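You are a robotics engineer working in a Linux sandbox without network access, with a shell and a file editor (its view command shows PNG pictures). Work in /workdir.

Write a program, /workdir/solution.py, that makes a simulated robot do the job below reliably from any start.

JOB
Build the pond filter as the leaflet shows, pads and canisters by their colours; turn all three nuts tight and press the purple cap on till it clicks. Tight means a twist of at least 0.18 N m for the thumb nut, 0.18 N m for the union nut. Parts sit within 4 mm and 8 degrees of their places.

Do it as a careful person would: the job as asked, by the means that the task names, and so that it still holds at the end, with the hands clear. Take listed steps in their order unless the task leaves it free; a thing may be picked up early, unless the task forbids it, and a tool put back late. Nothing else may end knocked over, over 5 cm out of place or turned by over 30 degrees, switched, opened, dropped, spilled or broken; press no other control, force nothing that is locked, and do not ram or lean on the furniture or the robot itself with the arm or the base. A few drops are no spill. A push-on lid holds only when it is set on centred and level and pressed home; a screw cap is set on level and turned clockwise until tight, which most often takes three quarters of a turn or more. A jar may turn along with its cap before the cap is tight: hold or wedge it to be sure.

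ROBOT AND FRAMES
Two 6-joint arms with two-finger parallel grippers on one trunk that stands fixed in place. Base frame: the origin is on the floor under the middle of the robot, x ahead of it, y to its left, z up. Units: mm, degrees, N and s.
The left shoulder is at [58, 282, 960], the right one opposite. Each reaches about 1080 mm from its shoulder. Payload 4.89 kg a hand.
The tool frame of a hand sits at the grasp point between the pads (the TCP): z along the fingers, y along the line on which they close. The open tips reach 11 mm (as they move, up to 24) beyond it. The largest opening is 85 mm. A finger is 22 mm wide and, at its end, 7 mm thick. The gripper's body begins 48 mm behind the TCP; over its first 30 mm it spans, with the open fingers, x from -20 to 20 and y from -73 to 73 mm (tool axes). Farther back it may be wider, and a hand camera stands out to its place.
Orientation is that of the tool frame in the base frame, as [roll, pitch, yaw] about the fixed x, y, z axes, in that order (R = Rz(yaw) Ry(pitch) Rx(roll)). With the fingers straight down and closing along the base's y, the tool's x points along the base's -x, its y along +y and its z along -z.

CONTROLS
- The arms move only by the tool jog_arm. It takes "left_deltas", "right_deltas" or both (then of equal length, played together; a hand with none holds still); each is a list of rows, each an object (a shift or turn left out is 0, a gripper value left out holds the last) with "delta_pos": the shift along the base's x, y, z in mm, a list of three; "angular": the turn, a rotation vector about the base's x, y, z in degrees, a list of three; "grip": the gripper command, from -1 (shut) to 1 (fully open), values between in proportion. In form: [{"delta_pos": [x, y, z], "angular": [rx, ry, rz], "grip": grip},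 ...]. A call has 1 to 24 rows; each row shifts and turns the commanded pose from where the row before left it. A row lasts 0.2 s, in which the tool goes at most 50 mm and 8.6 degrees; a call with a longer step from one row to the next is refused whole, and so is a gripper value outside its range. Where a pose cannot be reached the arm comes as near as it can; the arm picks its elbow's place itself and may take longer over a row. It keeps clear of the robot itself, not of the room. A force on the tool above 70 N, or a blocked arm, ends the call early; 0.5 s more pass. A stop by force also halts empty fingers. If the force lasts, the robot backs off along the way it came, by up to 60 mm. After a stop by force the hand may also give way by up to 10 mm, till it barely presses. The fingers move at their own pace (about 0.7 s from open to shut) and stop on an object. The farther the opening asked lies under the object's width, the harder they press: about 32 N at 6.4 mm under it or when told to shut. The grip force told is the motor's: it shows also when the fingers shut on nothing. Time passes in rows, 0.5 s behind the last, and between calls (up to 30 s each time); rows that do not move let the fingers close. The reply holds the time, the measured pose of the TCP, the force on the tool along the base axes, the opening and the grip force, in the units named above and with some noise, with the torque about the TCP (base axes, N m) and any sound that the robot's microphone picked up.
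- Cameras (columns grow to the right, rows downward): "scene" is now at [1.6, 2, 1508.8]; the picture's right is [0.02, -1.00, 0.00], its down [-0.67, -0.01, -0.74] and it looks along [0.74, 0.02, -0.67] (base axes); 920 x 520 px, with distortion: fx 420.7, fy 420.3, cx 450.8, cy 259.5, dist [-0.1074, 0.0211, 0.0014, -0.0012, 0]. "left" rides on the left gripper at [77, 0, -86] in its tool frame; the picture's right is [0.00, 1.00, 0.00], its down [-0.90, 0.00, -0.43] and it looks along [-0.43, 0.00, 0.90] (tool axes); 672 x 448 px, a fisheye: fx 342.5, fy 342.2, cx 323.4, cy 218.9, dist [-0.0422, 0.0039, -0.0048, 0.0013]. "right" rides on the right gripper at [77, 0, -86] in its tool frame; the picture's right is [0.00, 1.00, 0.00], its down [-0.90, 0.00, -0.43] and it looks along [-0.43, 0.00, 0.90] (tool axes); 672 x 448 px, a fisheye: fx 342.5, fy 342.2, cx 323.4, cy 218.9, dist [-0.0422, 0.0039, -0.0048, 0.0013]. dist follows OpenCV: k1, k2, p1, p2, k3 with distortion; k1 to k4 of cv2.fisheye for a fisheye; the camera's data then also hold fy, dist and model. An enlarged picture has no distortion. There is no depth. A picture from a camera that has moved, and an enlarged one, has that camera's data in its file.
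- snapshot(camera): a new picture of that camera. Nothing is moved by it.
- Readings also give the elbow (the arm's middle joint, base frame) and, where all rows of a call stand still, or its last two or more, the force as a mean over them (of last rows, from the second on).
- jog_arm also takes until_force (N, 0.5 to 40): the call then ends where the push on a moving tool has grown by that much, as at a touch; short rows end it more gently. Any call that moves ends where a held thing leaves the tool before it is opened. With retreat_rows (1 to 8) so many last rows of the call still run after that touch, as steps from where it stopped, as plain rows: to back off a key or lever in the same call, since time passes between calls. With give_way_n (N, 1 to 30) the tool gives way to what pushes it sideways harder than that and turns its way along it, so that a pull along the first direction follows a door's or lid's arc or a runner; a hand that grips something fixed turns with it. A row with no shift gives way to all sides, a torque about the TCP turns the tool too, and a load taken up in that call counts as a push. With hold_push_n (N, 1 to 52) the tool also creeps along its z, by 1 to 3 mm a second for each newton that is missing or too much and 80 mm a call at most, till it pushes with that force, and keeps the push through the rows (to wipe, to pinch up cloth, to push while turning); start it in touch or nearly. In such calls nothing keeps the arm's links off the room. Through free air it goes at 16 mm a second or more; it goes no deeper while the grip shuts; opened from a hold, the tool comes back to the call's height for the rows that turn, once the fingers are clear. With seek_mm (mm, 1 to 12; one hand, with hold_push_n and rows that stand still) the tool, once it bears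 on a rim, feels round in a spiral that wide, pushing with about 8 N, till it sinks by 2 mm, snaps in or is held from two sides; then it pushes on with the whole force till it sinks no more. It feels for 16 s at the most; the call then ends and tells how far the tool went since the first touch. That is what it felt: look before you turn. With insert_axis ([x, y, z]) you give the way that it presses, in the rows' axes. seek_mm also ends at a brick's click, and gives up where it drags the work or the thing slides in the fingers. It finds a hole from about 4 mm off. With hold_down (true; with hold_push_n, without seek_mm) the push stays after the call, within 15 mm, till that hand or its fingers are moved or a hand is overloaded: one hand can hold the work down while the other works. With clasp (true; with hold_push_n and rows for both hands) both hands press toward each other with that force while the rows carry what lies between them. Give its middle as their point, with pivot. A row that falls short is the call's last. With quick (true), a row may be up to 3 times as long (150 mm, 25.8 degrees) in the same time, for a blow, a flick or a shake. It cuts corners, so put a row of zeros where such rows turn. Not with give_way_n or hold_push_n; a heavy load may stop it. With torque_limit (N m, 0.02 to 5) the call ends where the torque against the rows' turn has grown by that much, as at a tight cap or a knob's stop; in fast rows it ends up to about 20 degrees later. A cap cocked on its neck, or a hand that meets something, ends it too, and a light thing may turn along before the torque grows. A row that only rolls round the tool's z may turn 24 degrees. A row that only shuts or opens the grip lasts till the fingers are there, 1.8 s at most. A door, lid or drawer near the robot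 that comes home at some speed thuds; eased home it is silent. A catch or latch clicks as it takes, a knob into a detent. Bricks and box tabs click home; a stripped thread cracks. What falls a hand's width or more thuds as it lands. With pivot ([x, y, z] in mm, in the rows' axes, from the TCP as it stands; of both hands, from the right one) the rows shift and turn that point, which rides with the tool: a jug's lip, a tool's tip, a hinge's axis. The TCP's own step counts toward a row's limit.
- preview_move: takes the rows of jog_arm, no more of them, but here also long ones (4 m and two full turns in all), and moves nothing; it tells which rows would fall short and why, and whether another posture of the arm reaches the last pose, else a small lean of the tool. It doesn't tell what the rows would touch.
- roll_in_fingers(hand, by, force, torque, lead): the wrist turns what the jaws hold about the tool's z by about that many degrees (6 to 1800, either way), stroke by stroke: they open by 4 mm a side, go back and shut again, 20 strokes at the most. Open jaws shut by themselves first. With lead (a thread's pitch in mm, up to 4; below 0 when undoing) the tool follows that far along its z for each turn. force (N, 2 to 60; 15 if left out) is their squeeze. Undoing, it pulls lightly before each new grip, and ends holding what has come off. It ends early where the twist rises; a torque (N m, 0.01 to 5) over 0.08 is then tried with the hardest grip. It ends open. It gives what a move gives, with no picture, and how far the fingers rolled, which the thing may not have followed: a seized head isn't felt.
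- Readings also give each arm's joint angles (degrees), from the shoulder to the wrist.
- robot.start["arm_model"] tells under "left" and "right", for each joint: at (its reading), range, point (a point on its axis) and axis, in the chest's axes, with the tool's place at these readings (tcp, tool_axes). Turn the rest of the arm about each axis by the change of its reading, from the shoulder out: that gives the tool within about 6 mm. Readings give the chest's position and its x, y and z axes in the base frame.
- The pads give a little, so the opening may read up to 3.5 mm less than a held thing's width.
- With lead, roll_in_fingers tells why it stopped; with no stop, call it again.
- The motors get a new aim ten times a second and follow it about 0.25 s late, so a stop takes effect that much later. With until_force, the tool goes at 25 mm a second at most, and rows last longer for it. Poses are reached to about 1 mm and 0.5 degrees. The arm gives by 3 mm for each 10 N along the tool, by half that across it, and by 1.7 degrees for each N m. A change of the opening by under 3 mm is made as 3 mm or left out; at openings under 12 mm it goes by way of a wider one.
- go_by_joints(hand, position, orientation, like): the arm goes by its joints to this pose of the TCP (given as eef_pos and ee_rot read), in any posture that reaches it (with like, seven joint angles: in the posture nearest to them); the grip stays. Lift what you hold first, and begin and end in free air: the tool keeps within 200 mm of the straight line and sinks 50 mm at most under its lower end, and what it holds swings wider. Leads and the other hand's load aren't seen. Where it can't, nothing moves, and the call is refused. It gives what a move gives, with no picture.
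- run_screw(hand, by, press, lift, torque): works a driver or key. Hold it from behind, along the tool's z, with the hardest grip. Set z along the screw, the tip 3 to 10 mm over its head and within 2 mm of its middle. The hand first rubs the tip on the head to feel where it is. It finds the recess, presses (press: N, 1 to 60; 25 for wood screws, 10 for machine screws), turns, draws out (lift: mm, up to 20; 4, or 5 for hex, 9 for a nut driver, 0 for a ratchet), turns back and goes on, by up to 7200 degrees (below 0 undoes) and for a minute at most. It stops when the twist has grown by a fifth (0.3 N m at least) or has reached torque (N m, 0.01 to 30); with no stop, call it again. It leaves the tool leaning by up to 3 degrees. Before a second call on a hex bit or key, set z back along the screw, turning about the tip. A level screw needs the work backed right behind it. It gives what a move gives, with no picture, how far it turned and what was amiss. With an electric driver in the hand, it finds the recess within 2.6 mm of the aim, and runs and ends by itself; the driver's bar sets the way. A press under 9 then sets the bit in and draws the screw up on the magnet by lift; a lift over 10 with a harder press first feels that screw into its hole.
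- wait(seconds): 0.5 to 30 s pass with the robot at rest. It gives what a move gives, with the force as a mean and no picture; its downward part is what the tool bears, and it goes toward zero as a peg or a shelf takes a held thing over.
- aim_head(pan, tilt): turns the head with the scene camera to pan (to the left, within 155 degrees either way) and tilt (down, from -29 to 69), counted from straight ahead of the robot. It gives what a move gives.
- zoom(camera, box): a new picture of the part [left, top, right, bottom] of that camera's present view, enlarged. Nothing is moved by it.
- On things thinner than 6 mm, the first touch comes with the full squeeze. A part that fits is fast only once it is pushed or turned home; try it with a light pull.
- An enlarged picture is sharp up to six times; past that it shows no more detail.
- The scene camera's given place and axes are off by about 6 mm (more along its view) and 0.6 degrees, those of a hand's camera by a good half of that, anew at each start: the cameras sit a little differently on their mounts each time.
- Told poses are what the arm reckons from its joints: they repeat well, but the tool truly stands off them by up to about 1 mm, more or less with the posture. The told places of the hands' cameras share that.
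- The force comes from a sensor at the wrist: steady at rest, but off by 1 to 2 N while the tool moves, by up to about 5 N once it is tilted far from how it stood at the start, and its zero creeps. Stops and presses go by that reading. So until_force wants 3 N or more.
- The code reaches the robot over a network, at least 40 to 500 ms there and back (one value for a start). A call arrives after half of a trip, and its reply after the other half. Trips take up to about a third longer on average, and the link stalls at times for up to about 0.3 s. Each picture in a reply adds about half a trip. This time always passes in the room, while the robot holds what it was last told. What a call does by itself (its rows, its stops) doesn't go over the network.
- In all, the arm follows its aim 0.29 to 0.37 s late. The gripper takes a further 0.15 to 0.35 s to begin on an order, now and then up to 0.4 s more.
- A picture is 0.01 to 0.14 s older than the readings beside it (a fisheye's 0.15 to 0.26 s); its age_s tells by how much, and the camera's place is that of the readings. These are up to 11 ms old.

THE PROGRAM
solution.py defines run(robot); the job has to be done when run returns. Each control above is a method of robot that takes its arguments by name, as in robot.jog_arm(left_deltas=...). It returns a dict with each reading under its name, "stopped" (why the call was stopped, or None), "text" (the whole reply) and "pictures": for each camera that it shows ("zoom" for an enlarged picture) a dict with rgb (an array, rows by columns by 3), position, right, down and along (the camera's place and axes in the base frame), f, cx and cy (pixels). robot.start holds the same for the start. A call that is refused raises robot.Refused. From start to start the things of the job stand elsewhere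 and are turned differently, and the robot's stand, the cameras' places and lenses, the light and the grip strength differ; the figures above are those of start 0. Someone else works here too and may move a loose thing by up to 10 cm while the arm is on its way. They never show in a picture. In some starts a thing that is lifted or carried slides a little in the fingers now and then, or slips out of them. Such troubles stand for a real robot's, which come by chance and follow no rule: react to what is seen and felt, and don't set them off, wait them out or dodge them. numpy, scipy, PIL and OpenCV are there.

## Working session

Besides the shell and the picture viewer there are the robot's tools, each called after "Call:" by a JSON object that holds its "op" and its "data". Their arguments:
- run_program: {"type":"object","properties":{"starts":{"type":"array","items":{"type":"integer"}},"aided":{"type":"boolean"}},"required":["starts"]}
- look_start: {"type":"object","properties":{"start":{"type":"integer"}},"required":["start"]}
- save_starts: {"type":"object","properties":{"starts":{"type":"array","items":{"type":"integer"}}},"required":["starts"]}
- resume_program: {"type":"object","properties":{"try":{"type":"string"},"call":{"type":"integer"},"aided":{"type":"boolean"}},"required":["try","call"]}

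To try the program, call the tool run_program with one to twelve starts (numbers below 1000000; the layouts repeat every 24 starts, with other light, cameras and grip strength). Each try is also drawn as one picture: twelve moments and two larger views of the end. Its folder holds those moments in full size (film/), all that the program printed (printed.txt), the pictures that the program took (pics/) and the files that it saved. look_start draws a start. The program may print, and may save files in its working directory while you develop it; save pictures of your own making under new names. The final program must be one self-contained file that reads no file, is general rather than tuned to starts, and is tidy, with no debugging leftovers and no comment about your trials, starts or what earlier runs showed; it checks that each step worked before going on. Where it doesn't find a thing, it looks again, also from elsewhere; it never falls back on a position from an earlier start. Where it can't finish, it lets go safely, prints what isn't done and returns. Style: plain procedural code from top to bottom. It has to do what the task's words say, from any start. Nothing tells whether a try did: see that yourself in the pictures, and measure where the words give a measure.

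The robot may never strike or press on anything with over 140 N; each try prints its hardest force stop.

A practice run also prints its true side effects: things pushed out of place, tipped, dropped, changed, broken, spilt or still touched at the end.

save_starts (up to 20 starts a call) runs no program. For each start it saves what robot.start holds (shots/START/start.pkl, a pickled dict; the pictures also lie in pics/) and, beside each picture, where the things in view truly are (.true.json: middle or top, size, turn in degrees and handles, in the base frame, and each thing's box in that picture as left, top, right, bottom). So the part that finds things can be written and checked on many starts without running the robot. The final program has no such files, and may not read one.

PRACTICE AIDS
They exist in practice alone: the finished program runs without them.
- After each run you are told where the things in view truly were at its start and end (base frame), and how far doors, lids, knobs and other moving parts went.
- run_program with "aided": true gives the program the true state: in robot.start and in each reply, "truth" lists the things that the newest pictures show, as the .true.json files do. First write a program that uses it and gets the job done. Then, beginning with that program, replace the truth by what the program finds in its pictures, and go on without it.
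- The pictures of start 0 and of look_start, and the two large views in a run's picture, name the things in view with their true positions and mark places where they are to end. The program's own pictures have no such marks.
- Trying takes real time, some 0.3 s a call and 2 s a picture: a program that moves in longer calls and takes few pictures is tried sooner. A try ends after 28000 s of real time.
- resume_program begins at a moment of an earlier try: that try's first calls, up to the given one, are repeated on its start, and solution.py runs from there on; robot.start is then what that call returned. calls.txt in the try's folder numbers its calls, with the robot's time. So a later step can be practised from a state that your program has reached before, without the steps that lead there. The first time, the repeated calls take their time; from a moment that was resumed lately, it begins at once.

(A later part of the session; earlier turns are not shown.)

```bash
cd /workdir && cat src/p5_search.py src/p6_planning.py
```

```text
# ---------------------------------------------------------------- finding by colour

# Brightness, redness and blueness (logarithms, relative to the table top), and their spreads.
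COLOURS = {
    'table': ([-.05, 0, 0], [.25, .03, .04]),
    'slate': ([-.6, -.21, .11], [.4, .04, .04]),
    'white': ([.1, -.09, .15], [.35, .04, .06]),
    'black': ([-1.3, -.09, .16], [.4, .045, .06]),
    'wood': ([-.75, .15, -.05], [.3, .05, .06]),
    'blue': ([-.6, -.7, .66], [.5, .18, .15]),
    'green': ([-.7, -.8, -.45], [.5, .2, .17]),
    'red': ([-.7, .85, .04], [.5, .2, .13]),
    'yellow': ([-.15, .1, -.8], [.4, .08, .22]),
    'purple': ([-.5, .35, .8], [.5, .15, .2]),
}
WORK_AREA = block((580, 1300), (-800, 800), (0, 0))['corners']
SLOTS = {
    'plate': ('plate rack', [(0, y, 6) for y in (-24, 24)]),
    'lamp': ('tube rack', [(0, y, 6) for y in (-68, 0, 68)]),
    'sleeve': ('tube rack', [(0, y, 6) for y in (-68, 68)]),
    'hose tail': ('tube rack', [(0, y, 29) for y in (-68, 68)]),
}
FIXTURES = ('box', 'leaflet', 'plate rack', 'tube rack')


def is_round(kind):
    return all(len(solid['corners']) > 8 for solid in SHAPES[kind])


def resting(kind, tip):
    """A part on a flat top at the origin, tipped about its x by roughly that angle."""
    poses = [frame(turn=[tip + extra, 0, 0]) for extra in (np.arange(-14, 14, .5) if tip % 180 else [0])]
    poses = [raised(pose, -placed(pose, corners_of(SHAPES[kind]))[:, 2].min()) for pose in poses]
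    return min(poses, key=lambda pose: placed(pose, middle_of(SHAPES[kind]))[2])


def stances(kind, tip):
    if kind in ('box', 'leaflet'):
        turns = range(-30, 31, 5)
    elif tip == 0 and is_round(kind):
        turns = [0]
    else:
        turns = range(0, 360, 15) if tip else range(0, 360 if kind == 'lid' else 180, 10)
    rest = resting(kind, tip)
    return [frame(turn=[0, 0, turn]) @ rest for turn in turns]


def patches(view, shape, pose):
    """The colour and the outline in the picture of each solid."""
    seen = inv(view['pose']) @ pose
    return [(solid['colour'], cv2.convexHull(pixels(view, placed(seen, solid['corners'])).astype(np.float32)))
            for solid in shape]


def silhouette(view, shape, pose):
    mask = np.zeros(view['rgb'].shape[:2], np.uint8)
    for _, hull in patches(view, shape, pose):
        cv2.fillConvexPoly(mask, np.round(hull).astype(np.int32), 1)
    return cv2.dilate(mask, np.ones((5, 5), np.uint8)) > 0


def on_level(view, spots, height):
    """The points at a height that are seen at the given pixels."""
    rays = np.c_[(np.atleast_2d(spots) - view['centre']) / view['f'], np.ones(len(np.atleast_2d(spots)))]
    rays, eye = rays @ view['pose'][:3, :3].T, view['pose'][:3, 3]
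    return eye + rays * (height - eye[2]) / np.minimum(rays[:, 2:], -1e-3)


def in_work_area(points):
    return ((points > WORK_AREA.min(0)) & (points < WORK_AREA.max(0)))[:, :2].all(1)


def pixel_grid(view, step):
    rows, columns = view['rgb'].shape[:2]
    return np.mgrid[step // 2:columns:step, step // 2:rows:step].reshape(2, -1).T


def colour_maps(view, table, things):
    """For each colour, how likely each pixel shows it, leaving out what the known things explain."""
    logs = np.log(cv2.GaussianBlur(view['rgb'].astype(np.float32), (0, 0), .8) + 12)
    tones = np.dstack([logs.mean(2), logs[..., 0] - logs[..., 1], logs[..., 2] - logs[..., 1]])
    blind = np.any([silhouette(view, shape, pose) for shape, pose in view['blinds'] + [([], np.eye(4))]], 0)
    covered = np.any([blind] + [silhouette(view, SHAPES[thing['kind']], thing['pose']) for thing in things], 0)
    grid = pixel_grid(view, 5)
    columns, rows = grid[in_work_area(on_level(view, grid, table)) & ~covered[grid[:, 1], grid[:, 0]]].T
    samples = tones[rows, columns] if len(rows) > 50 else tones.reshape(-1, 3)
    for _ in range(2):
        distance = norm((samples - np.median(samples, 0)) / COLOURS['table'][1], axis=1)
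        samples = samples[distance <= np.percentile(distance, 70)]
    tones -= np.median(samples, 0)
    maps = {name: (1 + (((tones - mean) / spread) ** 2).sum(2, dtype=np.float32) / 6) ** -5
            for name, (mean, spread) in COLOURS.items()}
    total = sum(maps.values()) + 2e-4
    maps = {name: likely / total * ~blind for name, likely in maps.items()}
    maps['paper'] = maps['white'] + .5 * maps['slate']
    maps['known'] = blind.astype(np.float32)
    for thing in things:
        explain(view, maps, thing)
    return maps


def explain(view, maps, thing):
    mask = silhouette(view, SHAPES[thing['kind']], thing['pose'])
    colours = {solid['colour'] for solid in SHAPES[thing['kind']]} - {None}
    for colour in colours | {'paper'} | ({'white', 'black', 'slate'} if 'paper' in colours else set()):
        maps[colour][mask] = 0
    maps['known'][mask] = 1


def match(view, maps, shape, pose, slack):
    """Slides a shape's coloured silhouette by up to slack pixels; gives the best merit and its pose."""
    parts = [(colour, hull) for colour, hull in patches(view, shape, pose) if colour]
    spots = np.vstack([hull[:, 0] for _, hull in parts])
    low, size = spots.min(0).astype(int) - 5, np.ptp(spots, axis=0).astype(int) + 11
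    if size.max() > 700:
        return 0, pose
    colours = sorted({colour for colour, _ in parts})
    canvas = np.zeros(size[::-1], np.uint8)
    for colour, hull in parts:
        cv2.fillConvexPoly(canvas, np.round(16 * (hull - low)).astype(np.int32), 1 + colours.index(colour), shift=4)
    shift = np.c_[np.eye(2), slack - low]
    near = {name: cv2.warpAffine(maps[name], shift, size + 2 * slack, flags=cv2.INTER_NEAREST)
            for name in colours + ['table', 'known']}
    areas = [(canvas == 1 + index).astype(np.float32) for index in range(len(colours))]
    roots = np.sqrt([area.sum() + 1 for area in areas])
    filled = [cv2.matchTemplate(near[colour] - near['table'], area, cv2.TM_CCORR) / root ** 2
              for colour, area, root in zip(colours, areas, roots)]
    inside = np.minimum(np.average(filled, 0, roots), .1 + 2 * np.min(filled, 0))
    ring = ((cv2.dilate(canvas, np.ones((9, 9), np.uint8)) > 0) & (canvas == 0)).astype(np.float32)
    setting = np.maximum(near['table'], .8 * near['known']) - near[colours[roots.argmax()]]
    merit = inside * (.5 + .5 * cv2.matchTemplate(setting, ring, cv2.TM_CCORR) / ring.sum())
    _, best, _, spot = cv2.minMaxLoc(merit)
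    middle = placed(pose, middle_of(shape))
    moved = on_level(view, pixels(view, placed(inv(view['pose']), middle)) + spot - slack, middle[2])
    return best * in_work_area(moved)[0], frame(moved[0] - middle) @ pose


def search(view, maps, table, kind, tip):
    """The best merits and poses for a thing of this kind anywhere on the table."""
    shape, step = SHAPES[kind], int(view['f'] / 8)
    colour = max((solid for solid in shape if solid['colour']), key=lambda solid: solid['volume'])['colour']
    poses = stances(kind, tip)
    grid = pixel_grid(view, step)
    middles = on_level(view, grid, table + placed(poses[0], middle_of(shape))[2])
    amounts = cv2.blur(maps[colour], (step, step))[grid[:, 1], grid[:, 0]] * step ** 2
    needed = sum(solid['volume'] for solid in shape) ** (2 / 3) * (view['f'] / norm(middles - view['pose'][:3, 3], axis=1)) ** 2
    found = [(0, poses[0])]
    for middle in middles[(amounts > .2 * needed) & in_work_area(middles + [50, 0, 0])]:
        found += [match(view, maps, shape, frame(middle - placed(pose, middle_of(shape))) @ pose, step // 2 + 2)
                  for pose in poses]
    return [match(view, maps, shape, pose, 4) for _, pose in best_of(found, 12)]


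def best_of(results, count):
    return sorted(results, key=lambda result: -result[0])[:count]


def among(view, things):
    """The view with these things as further blinds."""
    return dict(view, blinds=view['blinds'] + [(SHAPES[thing['kind']], thing['pose']) for thing in things])


def survey(views, table, things, kinds):
    """Adds to things those of the listed kinds that the first view shows; the others help to measure."""
    maps = colour_maps(views[0], table, things)
    for kind in kinds:
        rack, slots = SLOTS.get(kind, (None, []))
        usual = 90 if kind == 'thumb nut' else 0
        slack = 1.5 + np.ptp(corners_of(SHAPES[kind])) / 70
        found = [(0, None)]
        for odds, tip in ((2, None), (1, usual), (.6, 90 - usual)):
            if tip is None:
                matches = [match(views[0], maps, SHAPES[kind], thing['pose'] @ frame(slot), 1)
                           for thing in things if thing['kind'] == rack for slot in slots]
            elif found[0][0] < .5 * odds and not (tip and kind in FIXTURES + ('lid',)):
                matches = search(views[0], maps, table, kind, tip)
            else:
                break
            for merit, pose in best_of(matches, 4):
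                if merit > .1:
                    pose, share = measure([among(view, things) for view in views], SHAPES[kind], pose,
                                          [slack, slack, .01, .01, .01, 4], reach=4 * slack)
                    found = best_of(found + [(odds * np.sqrt(merit) * share ** 2, pose)], 1)
        if found[0][0] > .12:
            things.append(dict(kind=kind, pose=found[0][1], seated=False))
            explain(views[0], maps, things[-1])


# ---------------------------------------------------------------- planning

ANY_WAY = range(0, 360, 15)
BY_HANDLE = [(64, 9.8, (0, 180)), (64, 31.6, (90, 270))]
# Where a part is held: the lowest height of the fingers, the width, and the turns that are alike.
GRIPS = {
    'plate': BY_HANDLE, 'blue pad': BY_HANDLE, 'green pad': BY_HANDLE, 'red pad': BY_HANDLE,
    'brush': [(63, 14, ANY_WAY)],
    'black canister': [(63, 16, ANY_WAY)],
    'white canister': [(63, 16, ANY_WAY)],
    'lid': [(36, 16, (90,)), (36, 16, (270,)), (36, 70, (0,)), (36, 70, (180,))],
    'thumb nut': [(32, 28, ANY_WAY)],
    'hose tail': [(25, 16, ANY_WAY)],
    'union nut': [(4, 36, ANY_WAY)],
    'sleeve': [(91, 31, ANY_WAY)],
    'lamp': [(88, 22, ANY_WAY)],
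    'cap': [(25, 40, ANY_WAY)],
}
LEANS = range(-135, 136, 5)
MARGINS = (1, 2, 4, 7, 11)
PICK_GAP, RELEASE_GAP, LIFT = 7, 3.5, 100


def surface_points(shape, step, grow=0):
    """Points spread over a shape's surface, or that much outside it."""
    points = []
    for solid in shape:
        axes = [np.linspace(low - grow, high + grow, int((high - low + 2 * grow) / step) + 2)
                for low, high in zip(solid['corners'].min(0), solid['corners'].max(0))]
        grid = np.stack(np.meshgrid(*axes), -1).reshape(-1, 3)
        outside = (grid @ solid['normals'].T - solid['offsets']).max(1) - grow
        points.append(grid[abs(outside) < step / 2])
    return np.vstack(points)


def hand_points(width, gap):
    """Points on the hand, shut on this width and opened by gap, with some room round its bulky parts."""
    shut, opened = gripper_shape(width + 2), gripper_shape(min(OPEN, width + 2 * gap))
    slim = [solid for solid in shut + opened if solid['corners'][:, 2].max() > 0]
    bulky = [solid for solid in opened if solid['corners'][:, 2].max() <= 0]
    bulky += [block((20, 95), (-16, 16), (-123, -83)), drum(45, (-290, -190))]
    return np.vstack([surface_points(slim, 5), surface_points(bulky, 13, grow=5)])


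def wrist_points(hand, tool):
    """Points under the wrist housing and the end of the forearm."""
    wrist = tool[:3, 3] - WRIST_BACK * tool[:3, 2]
    along, across, link = arm_axes(hand, wrist, tool[:3, 2])
    grid = np.mgrid[-150:61:14, -50:190:14].reshape(2, -1).T
    return wrist - WRIST_LINK * link - 75 * UP + grid @ [along, SIDES[hand] * across]


def relief(job, things, centre, radius, cell, margins):
    """Height maps of the things round centre, each grown by one of the margins."""
    size, corner = int(2 * radius / cell), centre[:2] - radius
    heights = np.zeros((size, size), np.float32)
    for thing in things:
        solids = [solid['corners'] for solid in SHAPES[thing['kind']] if solid['volume']]
        if thing['kind'] == 'leaflet':
            back, side, top = solids[0].max(0)
            solids = [block((x, back + 60), (-side, side), (0, top * (x + 5) / back))['corners']
                      for x in np.arange(0, back, 5)]
        for corners in solids:
            corners = placed(thing['pose'], corners)
            if norm(corners[:, :2] - centre[:2], axis=1).min() < radius + 250:
                hull = cv2.convexHull(np.round((corners[:, :2] - corner) / cell).astype(np.int32))
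                heights = np.maximum(heights, cv2.fillConvexPoly(np.zeros_like(heights), hull, corners[:, 2].max()))
    discs = [cv2.getStructuringElement(cv2.MORPH_ELLIPSE, (2 * int(margin / cell) + 1,) * 2) for margin in margins]
    maps = [np.maximum(cv2.dilate(heights, disc) + margin, job['table']) for disc, margin in zip(discs, margins)]
    return np.dstack(maps), corner, cell


def intrusion(ground, points):
    """How deep the points reach into each height map of a relief."""
    maps, corner, cell = ground
    columns, rows = np.clip((points[:, :2] - corner) / cell + .5, 0, len(maps) - 1).astype(int).T
    return (maps[rows, columns] - points[:, 2:]).max(0)


def grip_pose(kind, floor, width, lean):
    """The tool in a part's frame, leaning about the line on which the fingers close."""
    sink = 7 * max(np.cos(np.radians(lean)), 0) + 10 * abs(np.sin(np.radians(lean)))
    height = min(floor + sink, corners_of(SHAPES[kind])[:, 2].max() - 1)
    return frame([0, 0, height], [0, 180 + lean, 0]) @ frame([0, 0, 7 - tip_reach(width)])


def possible_holds(job, part, pose, gap, lift):
    """Yields each hold of the part at this pose that is in reach and clear of everything around.

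    A hold is given as its way (hand, grip and lean), its turn, a cost and the pose of the tool.
    """
    kind = part['kind']
    ground = relief(job, others(job, part), pose[:3, 3], 420, 1.5, MARGINS)
    itself = relief(job, [dict(part, pose=pose)], pose[:3, 3], 170, .5, [0])
    for index, (floor, width, turns) in enumerate(GRIPS[kind]):
        points = hand_points(width, gap)
        turned = {turn: pose @ frame(turn=[0, 0, turn]) for turn in turns}
        awkward = (25 if 'pad' in kind else 3) * (width != GRIPS[kind][0][1])
        for lean in LEANS:
            grip = grip_pose(kind, floor, width, lean)
            for turn in turns:
                tool = turned[turn] @ grip
                if abs(tool[2, 1]) > .2 or tool[2, 2] > -.6:
                    continue
                tool = raised(tool, np.clip(job['table'] + 1.5 - placed(tool, points)[:, 2].min(), 0, 6))
                hands = [hand for hand in SIDES if reachable(hand, tool, 8) and reachable(hand, raised(tool, lift), 4)]
                if not hands or intrusion(itself, placed(tool, points))[0] > 0:
                    continue
                depths = intrusion(ground, placed(tool, points))
                for hand in hands:
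                    clear = np.maximum(depths, intrusion(ground, wrist_points(hand, tool))) <= 0
                    if clear[0]:
                        stretch, roll = posture(hand, raised(tool, lift))
                        cost = (20 / MARGINS[clear.sum() - 1] + (angle(tool[:3, 2], -UP) / 20) ** 2 + (roll / 120) ** 4
                                + max(0, stretch - 785) / 10 + awkward)
                        yield (hand, index, lean), turn, cost, tool


def holds(job, part, pose, gap, lift):
    """For each way of holding the part at this pose, the lowest cost and the pose of the tool."""
    ranked = sorted(possible_holds(job, part, pose, gap, lift), key=lambda hold: -hold[2])
    return {way: (cost, tool) for way, _, cost, tool in ranked}


def others(job, part):
    return [thing for thing in job['things'] if thing is not part]


def cheapest(here, there):
    """The best way to carry a part between two poses, given the holds of both."""
    return min([(here[way][0] + there[way][0], way) for way in here if way in there], default=(np.inf, None))


def free_spots(job, part):
    """Roomy places on the table, near the front of the box, for putting a part down on the way."""
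    maps, corner, cell = relief(job, others(job, part), WORK_AREA.mean(0), 800, 5, [0])
    room = cell * cv2.distanceTransform((maps[..., 0] <= job['table'] + 1).astype(np.uint8), cv2.DIST_L2, 5)
    room *= cv2.fillConvexPoly(np.zeros_like(room), cv2.convexHull(((job['used'] - corner) / cell).astype(np.int32)), 1)
    places = np.argwhere(room > np.ptp(corners_of(SHAPES[part['kind']])) / 2 + 12)
    worth, places = np.minimum(room[tuple(places.T)], 110), places[:, ::-1] * cell + corner
    worth -= .15 * norm(places - placed(job['box']['pose'], [-200, 0, 0])[:2], axis=1)
    spots = []
    while len(places) and len(spots) < 3:
        spots.append(places[worth.argmax()])
        apart = norm(places - spots[-1], axis=1) > 150
        worth, places = worth[apart], places[apart]
    return [frame([*spot, job['table']]) for spot in spots]


def plan(job, part, seat, entry):
    """The next carry toward the seat: straight there, or to a stop on the table for a better hold."""
    kind = part['kind']
    start, end = holds(job, part, part['pose'], PICK_GAP, LIFT), holds(job, part, seat, RELEASE_GAP, entry + 25)
    routes = [(*cheapest(start, end), seat, end)]
    poses = [] if kind in SLOTS and kind != 'sleeve' else stances(kind, 0)[::3]
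    lying = [frame(-placed(pose, middle_of(SHAPES[kind])) * [1, 1, 0]) @ pose for pose in stances(kind, 90)[::3]]
    stops = [(0, end)]
    for round_of_poses in (poses, lying if part['pose'][2, 2] < .7 else poses):
        if min(route[0] for route in routes) < 40:
            break
        onward, stops = stops, []
        for pose in (spot @ pose for spot in free_spots(job, part) for pose in round_of_poses):
            there = holds(job, part, pose, PICK_GAP, LIFT)
            rest = 15 + min(cost + cheapest(there, later)[0] for cost, later in onward + [(0, end)])
            stops.append((rest, there))
            cost, way = cheapest(start, there)
            routes.append((cost + rest, way, pose, there))
    cost, way, goal, there = min(routes, key=lambda route: route[0])
    if cost == np.inf:
        return None
    grip = inv(part['pose']) @ start[way][1]
    return dict(part=part, cost=cost, way=way, hand=way[0], width=GRIPS[kind][way[1]][1], grip=grip, final=goal is seat,
                goal=np.c_[(there[way][1] @ inv(grip))[:, :3], goal[:, 3]])


def travel(job, hand, goal, load=None, rest=4):
    """Moves the tool up, over everything on the table, and down to goal, with a part in it or none."""
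    start = job['aim'][hand]
    points = hand_points(opening_now(job, hand), 0)
    if load:
        points = np.vstack([points, placed(load['hold'], surface_points(SHAPES[load['kind']], 12))])
    ground = relief(job, others(job, load), WORK_AREA.mean(0), 900, 5, [25])
    ends = np.array([[*tool[:3, 3], *tool[:3, 2], posture(hand, tool)[1]] for tool in (start, goal)])
    change = ends[1] - ends[0]
    stations = np.linspace(*ends, int(max(norm(change[:3]) / 42, norm(change[3:6]) * 9 + abs(change[6]) / 7.5)) + 2)
    if len(stations) > 2 or norm(change[:2]) > 15:
        for _ in range(2):
            for station in stations:
                tool = tool_at(hand, station[:3], station[3:6], station[6])
                body = np.vstack([placed(tool, points), wrist_points(hand, tool)])
                station[2] += max(0, intrusion(ground, body)[0], job['table'] + LIFT - body[:, 2].min())
        heights = stations[:, 2]
        heights[:] = np.max([heights, np.r_[heights[1:], 0], np.r_[0, heights[:-1]]], 0)
        heights[:] = np.minimum(np.maximum.accumulate(heights), np.maximum.accumulate(heights[::-1])[::-1])
    rise, fall = (np.linspace(end, top, int((top[2] - end[2]) / 40) + 2)[1:-1] for end, top in zip(ends, stations[[0, -1]]))
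    path = [tool_at(hand, station[:3], station[3:6], station[6]) for station in (*rise, *stations, *fall[::-1])]
    return follow(job, hand, path + [goal], rest=rest)


def park(job, hand):
    """Takes an arm aside, out of the way of the other one and of the head camera."""
    goal = tool_at(hand, [480, 640 * SIDES[hand], 1080], -UP, 0)
    if norm(goal[:3, 3] - job['aim'][hand][:3, 3]) > 30:
        travel(job, hand, goal, rest=0)


def send(job, hand, goal):
    """Parks the other arm and brings this one to goal."""
    park(job, 'left' if hand == 'right' else 'right')
    return travel(job, hand, goal)
```

```bash
cd /workdir && cat src/p7_setup.py
```

```text
# ---------------------------------------------------------------- getting to know the table

TABLE_GUESS = 740
KIT = (['lid', 'box', 'leaflet', 'tube rack', 'plate rack', 'red pad', 'green pad', 'blue pad', 'cap', 'union nut']
       + 4 * ['brush'] + 2 * ['plate'] + ['sleeve', 'white canister', 'lamp', 'hose tail', 'black canister']
       + 2 * ['thumb nut'])
HAND_PLAY, HEAD_PLAY = [2.5, 2.5, 4, .3, .3, .3], [8, 8, 10, .5, .5, .5]


def known(job, kind):
    return [thing for thing in job['things'] if thing['kind'] == kind]


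def missing(job, kinds):
    return [kind for index, kind in enumerate(kinds) if kinds[:index].count(kind) >= len(known(job, kind))]


def overview(job):
    """The head camera's pictures of the whole table and of its halves, with both arms aside."""
    for hand in SIDES:
        park(job, hand)
    areas = [((580, 1250), (-700, 750), 270), ((620, 1100), (0, 700), 100), ((620, 1100), (-600, 100), 100)]
    return [look(job, 'scene', block(xs, ys, (job['table'], job['table']))['corners'].tolist()
                 + [[xs[1], np.mean(ys), job['table'] + height]]) for xs, ys, height in areas]


def wide_view(job, hand):
    return look(job, hand, placed(tool_now(job, hand) @ CAMERA_MOUNT, [[-80, -60, 100], [80, 55, 100]]))


def find(job, kinds):
    """Looks for things with the head camera, and then for what is left with the hand cameras."""
    survey(overview(job), job['table'], job['things'], missing(job, kinds))
    for hand, side in SIDES.items():
        for x, y in ((620, 480), (850, 480), (820, 130), (620, 130)):
            if missing(job, kinds) and send(job, hand, tool_at(hand, [x, y * side, job['table'] + 300], -UP, 0)):
                survey([wide_view(job, hand)], job['table'], job['things'], missing(job, kinds))


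def take_stock(job):
    """Finds anew everything that is not yet built in."""
    job['things'] = [thing for thing in job['things'] if thing['seated']]
    find(job, KIT)


def calibration_views(job):
    """Each hand camera's pictures of the box and the lid from four sides."""
    views = []
    for hand, side in SIDES.items():
        for point, pointing, roll in (((-115, 0, 180), (0, 0, -1), -100), ((-15, 0, 160), (.45, -.1 * side, -1), -20),
                                      ((-155, 0, 150), (0, 0, -1), 30), ((-75, 40 * side, 160), (.1, -.4 * side, -1), 110)):
            if send(job, hand, tool_at(hand, placed(job['box']['pose'], point), pointing, roll)):
                views.append(wide_view(job, hand))
    return views


def fingers_in(view, mount):
    """The sighting of the fingertips' crisp edges, given how a guess sets the camera's mount."""
    tip, gap, shape = tip_reach(view['opening']), view['opening'] / 2, []
    for side in (1, -1):
        shape += [block((11, 11), (side * (gap + 1.6), side * (gap + 6.85)), (tip - 36.7, tip - 2.4)),
                  block((-10.4, -10.4), (side * gap, side * gap), (tip - 36, tip - 4)),
                  block((-7, 7), (side * gap, side * gap), (tip + .2, tip + .2))]
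    return dict(view, blinds=[]), shape, lambda guess: inv(mount(view['camera'], guess))


def align_cameras(job, views, pair, spreads, reach):
    """Lays the box, the lid and the fingers onto their edges in the views. Gives the share that fits.

    What may change is named in spreads: a camera's mount, the place of the box or the lid, the
    table's height, and the offset between what the two arms reckon.
    """
    ends = dict(zip(spreads, np.cumsum([len(spread) for spread in spreads.values()])))

    def change(name, guess, size):
        return guess[ends[name] - size:ends[name]] if name in ends else np.zeros(size)

    def mount(camera, guess):
        return job['mount'][camera] @ nudge(change(camera, guess, 6))

    def tool(view, guess):
        return frame(SIDES.get(view['camera'], 0) * change('offset', guess, 3)) @ view['tool']

    def place(thing, guess):
        x, y, turn = change(thing['kind'], guess, 3)
        return thing['pose'] @ frame([x, y, *change('table', guess, 1)], [0, 0, turn])

    def sighting(view, thing):
        return (among(view, [other for other in pair if other is not thing]), SHAPES[thing['kind']],
                lambda guess: inv(tool(view, guess) @ mount(view['camera'], guess)) @ place(thing, guess))

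    best, share = fit([sighting(view, thing) for view in views for thing in pair]
                      + [fingers_in(view, mount) for view in views if view['camera'] in SIDES],
                      np.concatenate(list(spreads.values())), reach)
    job['mount'] = {camera: mount(camera, best) for camera in job['mount']}
    job['table'] += change('table', best, 1)[0]
    job['offset'] += change('offset', best, 3)
    for thing in pair:
        thing['pose'] = place(thing, best)
    for view in views:
        view.update(tool=tool(view, best), pose=tool(view, best) @ job['mount'][view['camera']])
    return share


def calibrate(job, scene_view, hand_views):
    """Finds how the three cameras really sit, from their views of the box and the lid. Gives the share that fits."""
    pair, told = [job['box'], known(job, 'lid')[0]], job['box']['pose']
    for hand in SIDES:
        for reach in (18, 10):
            align_cameras(job, [view for view in hand_views if view['camera'] == hand], [], {hand: HAND_PLAY}, reach)
    for thing in pair:
        thing['pose'], _ = measure(hand_views, SHAPES[thing['kind']], thing['pose'], [18, 18, .01, .01, .01, 1], reach=60)
    scene_view['pose'] = job['mount']['scene'] = job['box']['pose'] @ inv(told) @ job['mount']['scene']
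    align_cameras(job, [scene_view], pair, {'scene': HEAD_PLAY}, 25)
    everything = dict(left=HAND_PLAY, right=HAND_PLAY, scene=HEAD_PLAY, box=[3, 3, 1], lid=[3, 3, 1], table=[2], offset=[1, 1, 1])
    align_cameras(job, [scene_view] + hand_views, pair, everything, 10)
    return align_cameras(job, [scene_view] + hand_views, pair, everything, 6)


def get_bearings(job, least_share):
    """Finds the box and the lid, calibrates the cameras on them and then finds the rest. True if that worked."""
    job['things'] = []
    find(job, KIT[:3])
    if missing(job, KIT[:2]):
        return False
    job['box'] = known(job, 'box')[0]
    job['box']['seated'] = True
    pair = [placed(known(job, kind)[0]['pose'], corners_of(SHAPES[kind])) for kind in KIT[:2]]
    for hand in SIDES:
        park(job, hand)
    scene_view = look(job, 'scene', around(np.vstack(pair), 20))
    if calibrate(job, scene_view, calibration_views(job)) < least_share:
        return False
    job['aim'] = {hand: tool_now(job, hand) for hand in SIDES}
    take_stock(job)
    job['used'] = np.array([thing['pose'][:2, 3] for thing in job['things']])
    return True
```

```bash
cd /workdir && cat src/p8_handling.py src/p9_job.py
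```

```text
# ---------------------------------------------------------------- taking and putting

IN_HAND = np.array([1, .3, .7, .7, 1.5, .7])
TOUCH = 6


def picture_of(job, hand, part, margin=25):
    view = look(job, hand, around(placed(part['pose'], corners_of(SHAPES[part['kind']])), margin))
    return among(view, others(job, part))


def differs(one, other, shift, turn):
    return norm(one[:3, 3] - other[:3, 3]) > shift or norm(turn_between(one, other)) > turn


def locate(job, hand, part):
    """Measures a loose part, either way round, with the hand's camera. False if it isn't where it was."""
    shape, pose = SHAPES[part['kind']], part['pose']
    view = picture_of(job, hand, part)
    corners = placed(pose, corners_of(shape))
    middle = frame((corners.min(0) + corners.max(0)) / 2)
    tilt = 2 if corners[:, 2].min() > job['table'] + 3 else .05
    straight, reverse = (measure([view], shape, middle @ frame(turn=[0, 0, turn]) @ inv(middle) @ pose,
                                 [3, 3, .2, tilt, tilt, 6], reach=12) for turn in (0, 180))
    part['pose'], share = reverse if reverse[1] > straight[1] + .05 else straight
    return share > .5


def withdraw(job, hand):
    """Opens the fingers a little, rises clear and opens them wide."""
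    tool = job['aim'][hand]
    above = tool_at(hand, tool[:3, 3] + 60 * UP, tool[:3, 2], posture(hand, tool)[1])
    follow(job, hand, [raised(tool, 25), above], opening_now(job, hand) + 2 * RELEASE_GAP + 1, pace=25)
    follow(job, hand, [], OPEN, rest=3)


def holding(job, move):
    return opening_now(job, move['hand']) > .55 * move['width']


def take(job, part, move):
    """Grips a part as planned and lifts it. False if it has to be looked for or planned for again."""
    hand, width, planned = move['hand'], move['width'], part['pose'] @ move['grip']
    if not (send(job, hand, raised(planned, LIFT)) and locate(job, hand, part)):
        take_stock(job)
        return False
    tool = part['pose'] @ move['grip']
    if differs(tool, planned, 6, 6):
        return False
    if (follow(job, hand, [raised(tool, 25)], width + 2 * PICK_GAP, rest=3)
            and follow(job, hand, [raised(tool, 20), tool], until_force=TOUCH)):
        set_fingers(job, hand, .45 * width if 'pad' in part['kind'] else 0)
        part['hold'] = inv(move['grip'])
        if holding(job, move) and follow(job, hand, [raised(tool, 40)], pace=20):
            return True
    withdraw(job, hand)
    return False


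def measure_hold(job, part, move):
    """Measures how a part sits in the fingers, allowing for its having slid. False if it isn't seen there."""
    hand = move['hand']
    tool = tool_now(job, hand)
    squash = np.diag([1, opening_now(job, hand) / move['width'] if 'pad' in part['kind'] else 1, 1, 1])
    part['pose'] = tool @ part['hold']
    view = picture_of(job, hand, part, 45)
    squashed = tool @ squash @ part['hold']
    firm, slid = (measure([view], SHAPES[part['kind']], squashed, IN_HAND * play, tool @ frame([0, 0, 15]), reach)
                  for play, reach in ((1, 6), ([4, 1, 6, 1, 6, 1], 20)))
    pose, share = slid if slid[1] > firm[1] + .08 else firm
    part['pose'] = pose @ inv(squashed) @ part['pose']
    part['hold'] = inv(tool) @ part['pose']
    return share > .4


def lower(job, part, hand, goal, entry, drop):
    """Lowers the held part to its goal, or until it bears. True if it is down."""
    tool = goal @ inv(part['hold'])
    follow(job, hand, [raised(tool, entry + 15), raised(tool, entry + 8)], rest=3)
    follow(job, hand, [raised(tool, entry + 4), raised(tool, 0 if drop else -2)], until_force=TOUCH)
    part['pose'] = tool_now(job, hand) @ part['hold']
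    return part['pose'][2, 3] < goal[2, 3] + 3


def put(job, part, move, goal, entry=0, drop=0):
    """Carries the held part to a goal and lets go of it there. False if it is lost or won't go in."""
    hand = move['hand']
    for offset in ((0, 0, 0), (0, 0, 0), (1, 1, 0), (-1, -1, 0), (1, -1, 0), (-1, 1, 0)):
        travel(job, hand, raised(goal @ move['grip'], entry + 25), part)
        if not holding(job, move):
            break
        if measure_hold(job, part, move) and lower(job, part, hand, frame(offset) @ goal, entry, drop):
            withdraw(job, hand)
            part['pose'] = raised(part['pose'], -drop)
            return True
    return False


def carry(job, part, move, entry, drop):
    """Takes a part and puts it at the move's goal; failing that, it goes back to where it stood."""
    if not take(job, part, move):
        return False
    origin, hand = part['pose'], move['hand']
    if put(job, part, move, move['goal'], entry * move['final'], drop * move['final']):
        return True
    if holding(job, move):
        travel(job, hand, raised(origin @ move['grip'], LIFT), part)
        follow(job, hand, [origin @ move['grip']], until_force=TOUCH)
    withdraw(job, hand)
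    take_stock(job)
    return False


def inspect(job, hand, part, seat):
    """Measures a part that has been let go. True if it sits in its seat."""
    view, shape = picture_of(job, hand, part), SHAPES[part['kind']]
    fits = [measure([view], shape, pose, spread, reach=reach)[::-1] for pose, spread, reach in (
        (np.c_[part['pose'][:, :3], seat[:, 3]], [.7, .7, .7, .7, .7, 1], 4), (part['pose'], [2, 2, 3, 3, 3, 2], 12))]
    share, part['pose'] = fits[1] if fits[1][0] > fits[0][0] + .08 else fits[0]
    off = placed(part['pose'], middle_of(shape)) - placed(seat, middle_of(shape))
    return share > .3 and norm(off) < 3 and angle(part['pose'][:3, 2], UP) < 6


# ---------------------------------------------------------------- fastening

SNUG, TIGHT, TIGHT_ENOUGH = .27, .32, .24


def best_stroke(job, nut, seat):
    """The hand and its grips, in the nut's frame, along the longest clockwise sweep that it can make."""
    rolls = {(way, turn): posture(way[0], tool)[1] for way, turn, _, tool in possible_holds(job, nut, seat, 4.5, 35)}
    strokes = [(-np.inf, (None, 0, 0), [])]
    for way, first in rolls:
        turns = [first]
        while len(turns) < 12 and abs(rolls.get((way, (turns[-1] - 15) % 360), 999) - rolls[way, turns[-1] % 360]) < 60:
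            turns.append(turns[-1] - 15)
        strokes.append((len(turns) - (way[2] / 17) ** 2, way, np.arange(first, turns[-1] - 1, -7.5)))
    _, (hand, _, lean), turns = best_of(strokes, 1)[0]
    grip = grip_pose(nut['kind'], *GRIPS[nut['kind']][0][:2], lean)
    return hand, [frame(turn=[0, 0, turn]) @ grip for turn in turns]


def twist_now(job, hand):
    return job['reading'][hand + '_torque'][2]


def pull_tight(job, hand, path):
    """Grips a nut and turns it step by step until it is tight. Gives the highest twist that it bore."""
    slack, highest = twist_now(job, hand), 0
    set_fingers(job, hand, 0)
    for tool in path:
        follow(job, hand, [tool])
        highest = max(highest, twist_now(job, hand) - slack)
        if highest > TIGHT:
            break
    return highest


def tighten(job, nut, seat, pitch):
    """Runs a nut down its thread in quick strokes and pulls it tight in a slow one. True if it is tight and seated."""
    hand, grips = best_stroke(job, nut, seat)
    opening, axis = GRIPS[nut['kind']][0][1] + 9, frame(nut['pose'][:3, 3])
    if len(grips) < 5 or not send(job, hand, raised(axis @ grips[0], 28)):
        return False
    follow(job, hand, [raised(axis @ grips[0], 20), axis @ grips[0]], opening, until_force=TOUCH)
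    snug, twist = False, 0
    for _ in range(int((axis[2, 3] - seat[2, 3] + 4) / pitch * 48 / (len(grips) - 1)) + 4):
        deeper = raised(axis, -min(pitch * (len(grips) - 1) / 48, axis[2, 3] - seat[2, 3]))
        path = [pose @ grip for pose, grip in zip(np.linspace(axis, deeper, len(grips)), grips)]
        if snug:
            snug, twist = False, pull_tight(job, hand, path[1:])
        else:
            snug = not follow(job, hand, path[1:], 0, torque_limit=SNUG)
        done = int(np.argmin([norm(turn_between(tool, job['aim'][hand])) for tool in path]))
        axis = path[done] @ inv(grips[done])
        follow(job, hand, [axis @ grip for grip in grips[:max(done, 1):3][::-1]], opening, quick=True)
        if twist > TIGHT_ENOUGH:
            break
    withdraw(job, hand)
    nut['pose'] = axis
    return inspect(job, hand, nut, seat) and twist > TIGHT_ENOUGH


def clicked(job):
    return 'snap' in job['heard'] or 'click' in job['heard']


def press(job, hand, cap, seat):
    """Presses on the middle of the cap with shut fingertips, harder and harder. True once it has clicked home."""
    tool = np.c_[job['aim'][hand][:, :3], cap['pose'] @ [0, 0, corners_of(SHAPES['cap'])[:, 2].max(), 1]]
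    tool = tool @ frame([9 * np.clip(10 * tool[2, 0], -1, 1), 0, -tip_reach(0)])
    follow(job, hand, [raised(tool, 25), raised(tool, 8)], 0, rest=3)
    follow(job, hand, [raised(tool, -3)], until_force=4)
    for force in (15, 25, 35, 45, 52):
        call(job, 'jog_arm', **{hand + '_deltas': [{}] * 8}, hold_push_n=force, insert_axis=[0, 0, -1])
        if clicked(job):
            break
    job['aim'][hand] = tool_now(job, hand)
    follow(job, hand, [raised(tool, 10)])
    withdraw(job, hand)
    return inspect(job, hand, cap, seat) and clicked(job)


# ---------------------------------------------------------------- the job

def step(kind, on, at, entry, drop=0, proud=0, pitch=0):
    """A part and its seat in the frame of the box or the lid.

    It comes straight down for the last `entry` mm, is let go `drop` above where it comes to
    rest, and rests `proud` of its seat until it is screwed or pressed home.
    """
    return dict(kind=kind, on=on, at=at, entry=entry, drop=drop, proud=proud, pitch=pitch)


STEPS = [
    *(step('plate', 'box', (0, y, 6), 60) for y in (41, -59)),
    step('blue pad', 'box', (0, 20, 6), 46, drop=14),
    step('green pad', 'box', (0, -9, 6), 46, drop=14),
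    step('red pad', 'box', (0, -38, 6), 46, drop=14),
    *(step('brush', 'box', (x, y, 6), 60) for x in (30, -30) for y in (65, 101)),
    step('black canister', 'box', (38, -92, 6), 60),
    step('white canister', 'box', (-38, -92, 6), 60),
    step('lid', 'box', (0, 0, 65.4), 24),
    *(step('thumb nut', 'box', (0, y, 71), 8, proud=6, pitch=1) for y in (-141, 141)),
    step('hose tail', 'lid', (0, 83, 34.1), 11),
    step('union nut', 'lid', (0, 83, 36.3), 45, proud=4, pitch=2.5),
    step('sleeve', 'lid', (0, -92, -48.6), 89, drop=2),
    step('lamp', 'lid', (0, -92, -29.8), 85),
    step('cap', 'lid', (0, -92, 32.6), 38, proud=1),
]


def install(job, step):
    """Brings a part to its seat and fastens it there. True if that is done."""
    for _ in range(12):
        seat = known(job, step['on'])[0]['pose'] @ frame(step['at'])
        rest = raised(seat, step['proud'])
        moves = [plan(job, part, raised(rest, step['drop']), step['entry'])
                 for part in known(job, step['kind']) if not part['seated']]
        move = min(filter(None, moves), key=lambda move: move['cost'], default=None)
        if not move:
            take_stock(job)
            continue
        part, hand, job['heard'] = move['part'], move['hand'], ''
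        if carry(job, part, move, step['entry'], step['drop']) and move['final'] and inspect(job, hand, part, rest):
            part['seated'] = True
            if step['pitch']:
                return tighten(job, part, seat, step['pitch'])
            return not step['proud'] or press(job, hand, part, seat)
    return False


def run(robot):
    pictures = robot.start['pictures']
    job = dict(robot=robot, reading=robot.start, heard='', offset=np.zeros(3), lens=pictures, table=TABLE_GUESS, things=[],
               mount=dict(left=CAMERA_MOUNT, right=CAMERA_MOUNT, scene=camera_pose(pictures['scene'])))
    job['aim'] = {hand: tool_now(job, hand) for hand in SIDES}
    remaining = list(STEPS)
    try:
        if any(get_bearings(job, least_share) for least_share in (.82, .78, .7)):
            while remaining and install(job, remaining[0]):
                remaining.pop(0)
        for hand in SIDES:
            park(job, hand)
    except robot.Refused as refusal:
        print('The robot refused a move:', refusal)
    print('Not done: ' + ', '.join(step['kind'] for step in remaining) if remaining else 'The pond filter is built.')
```

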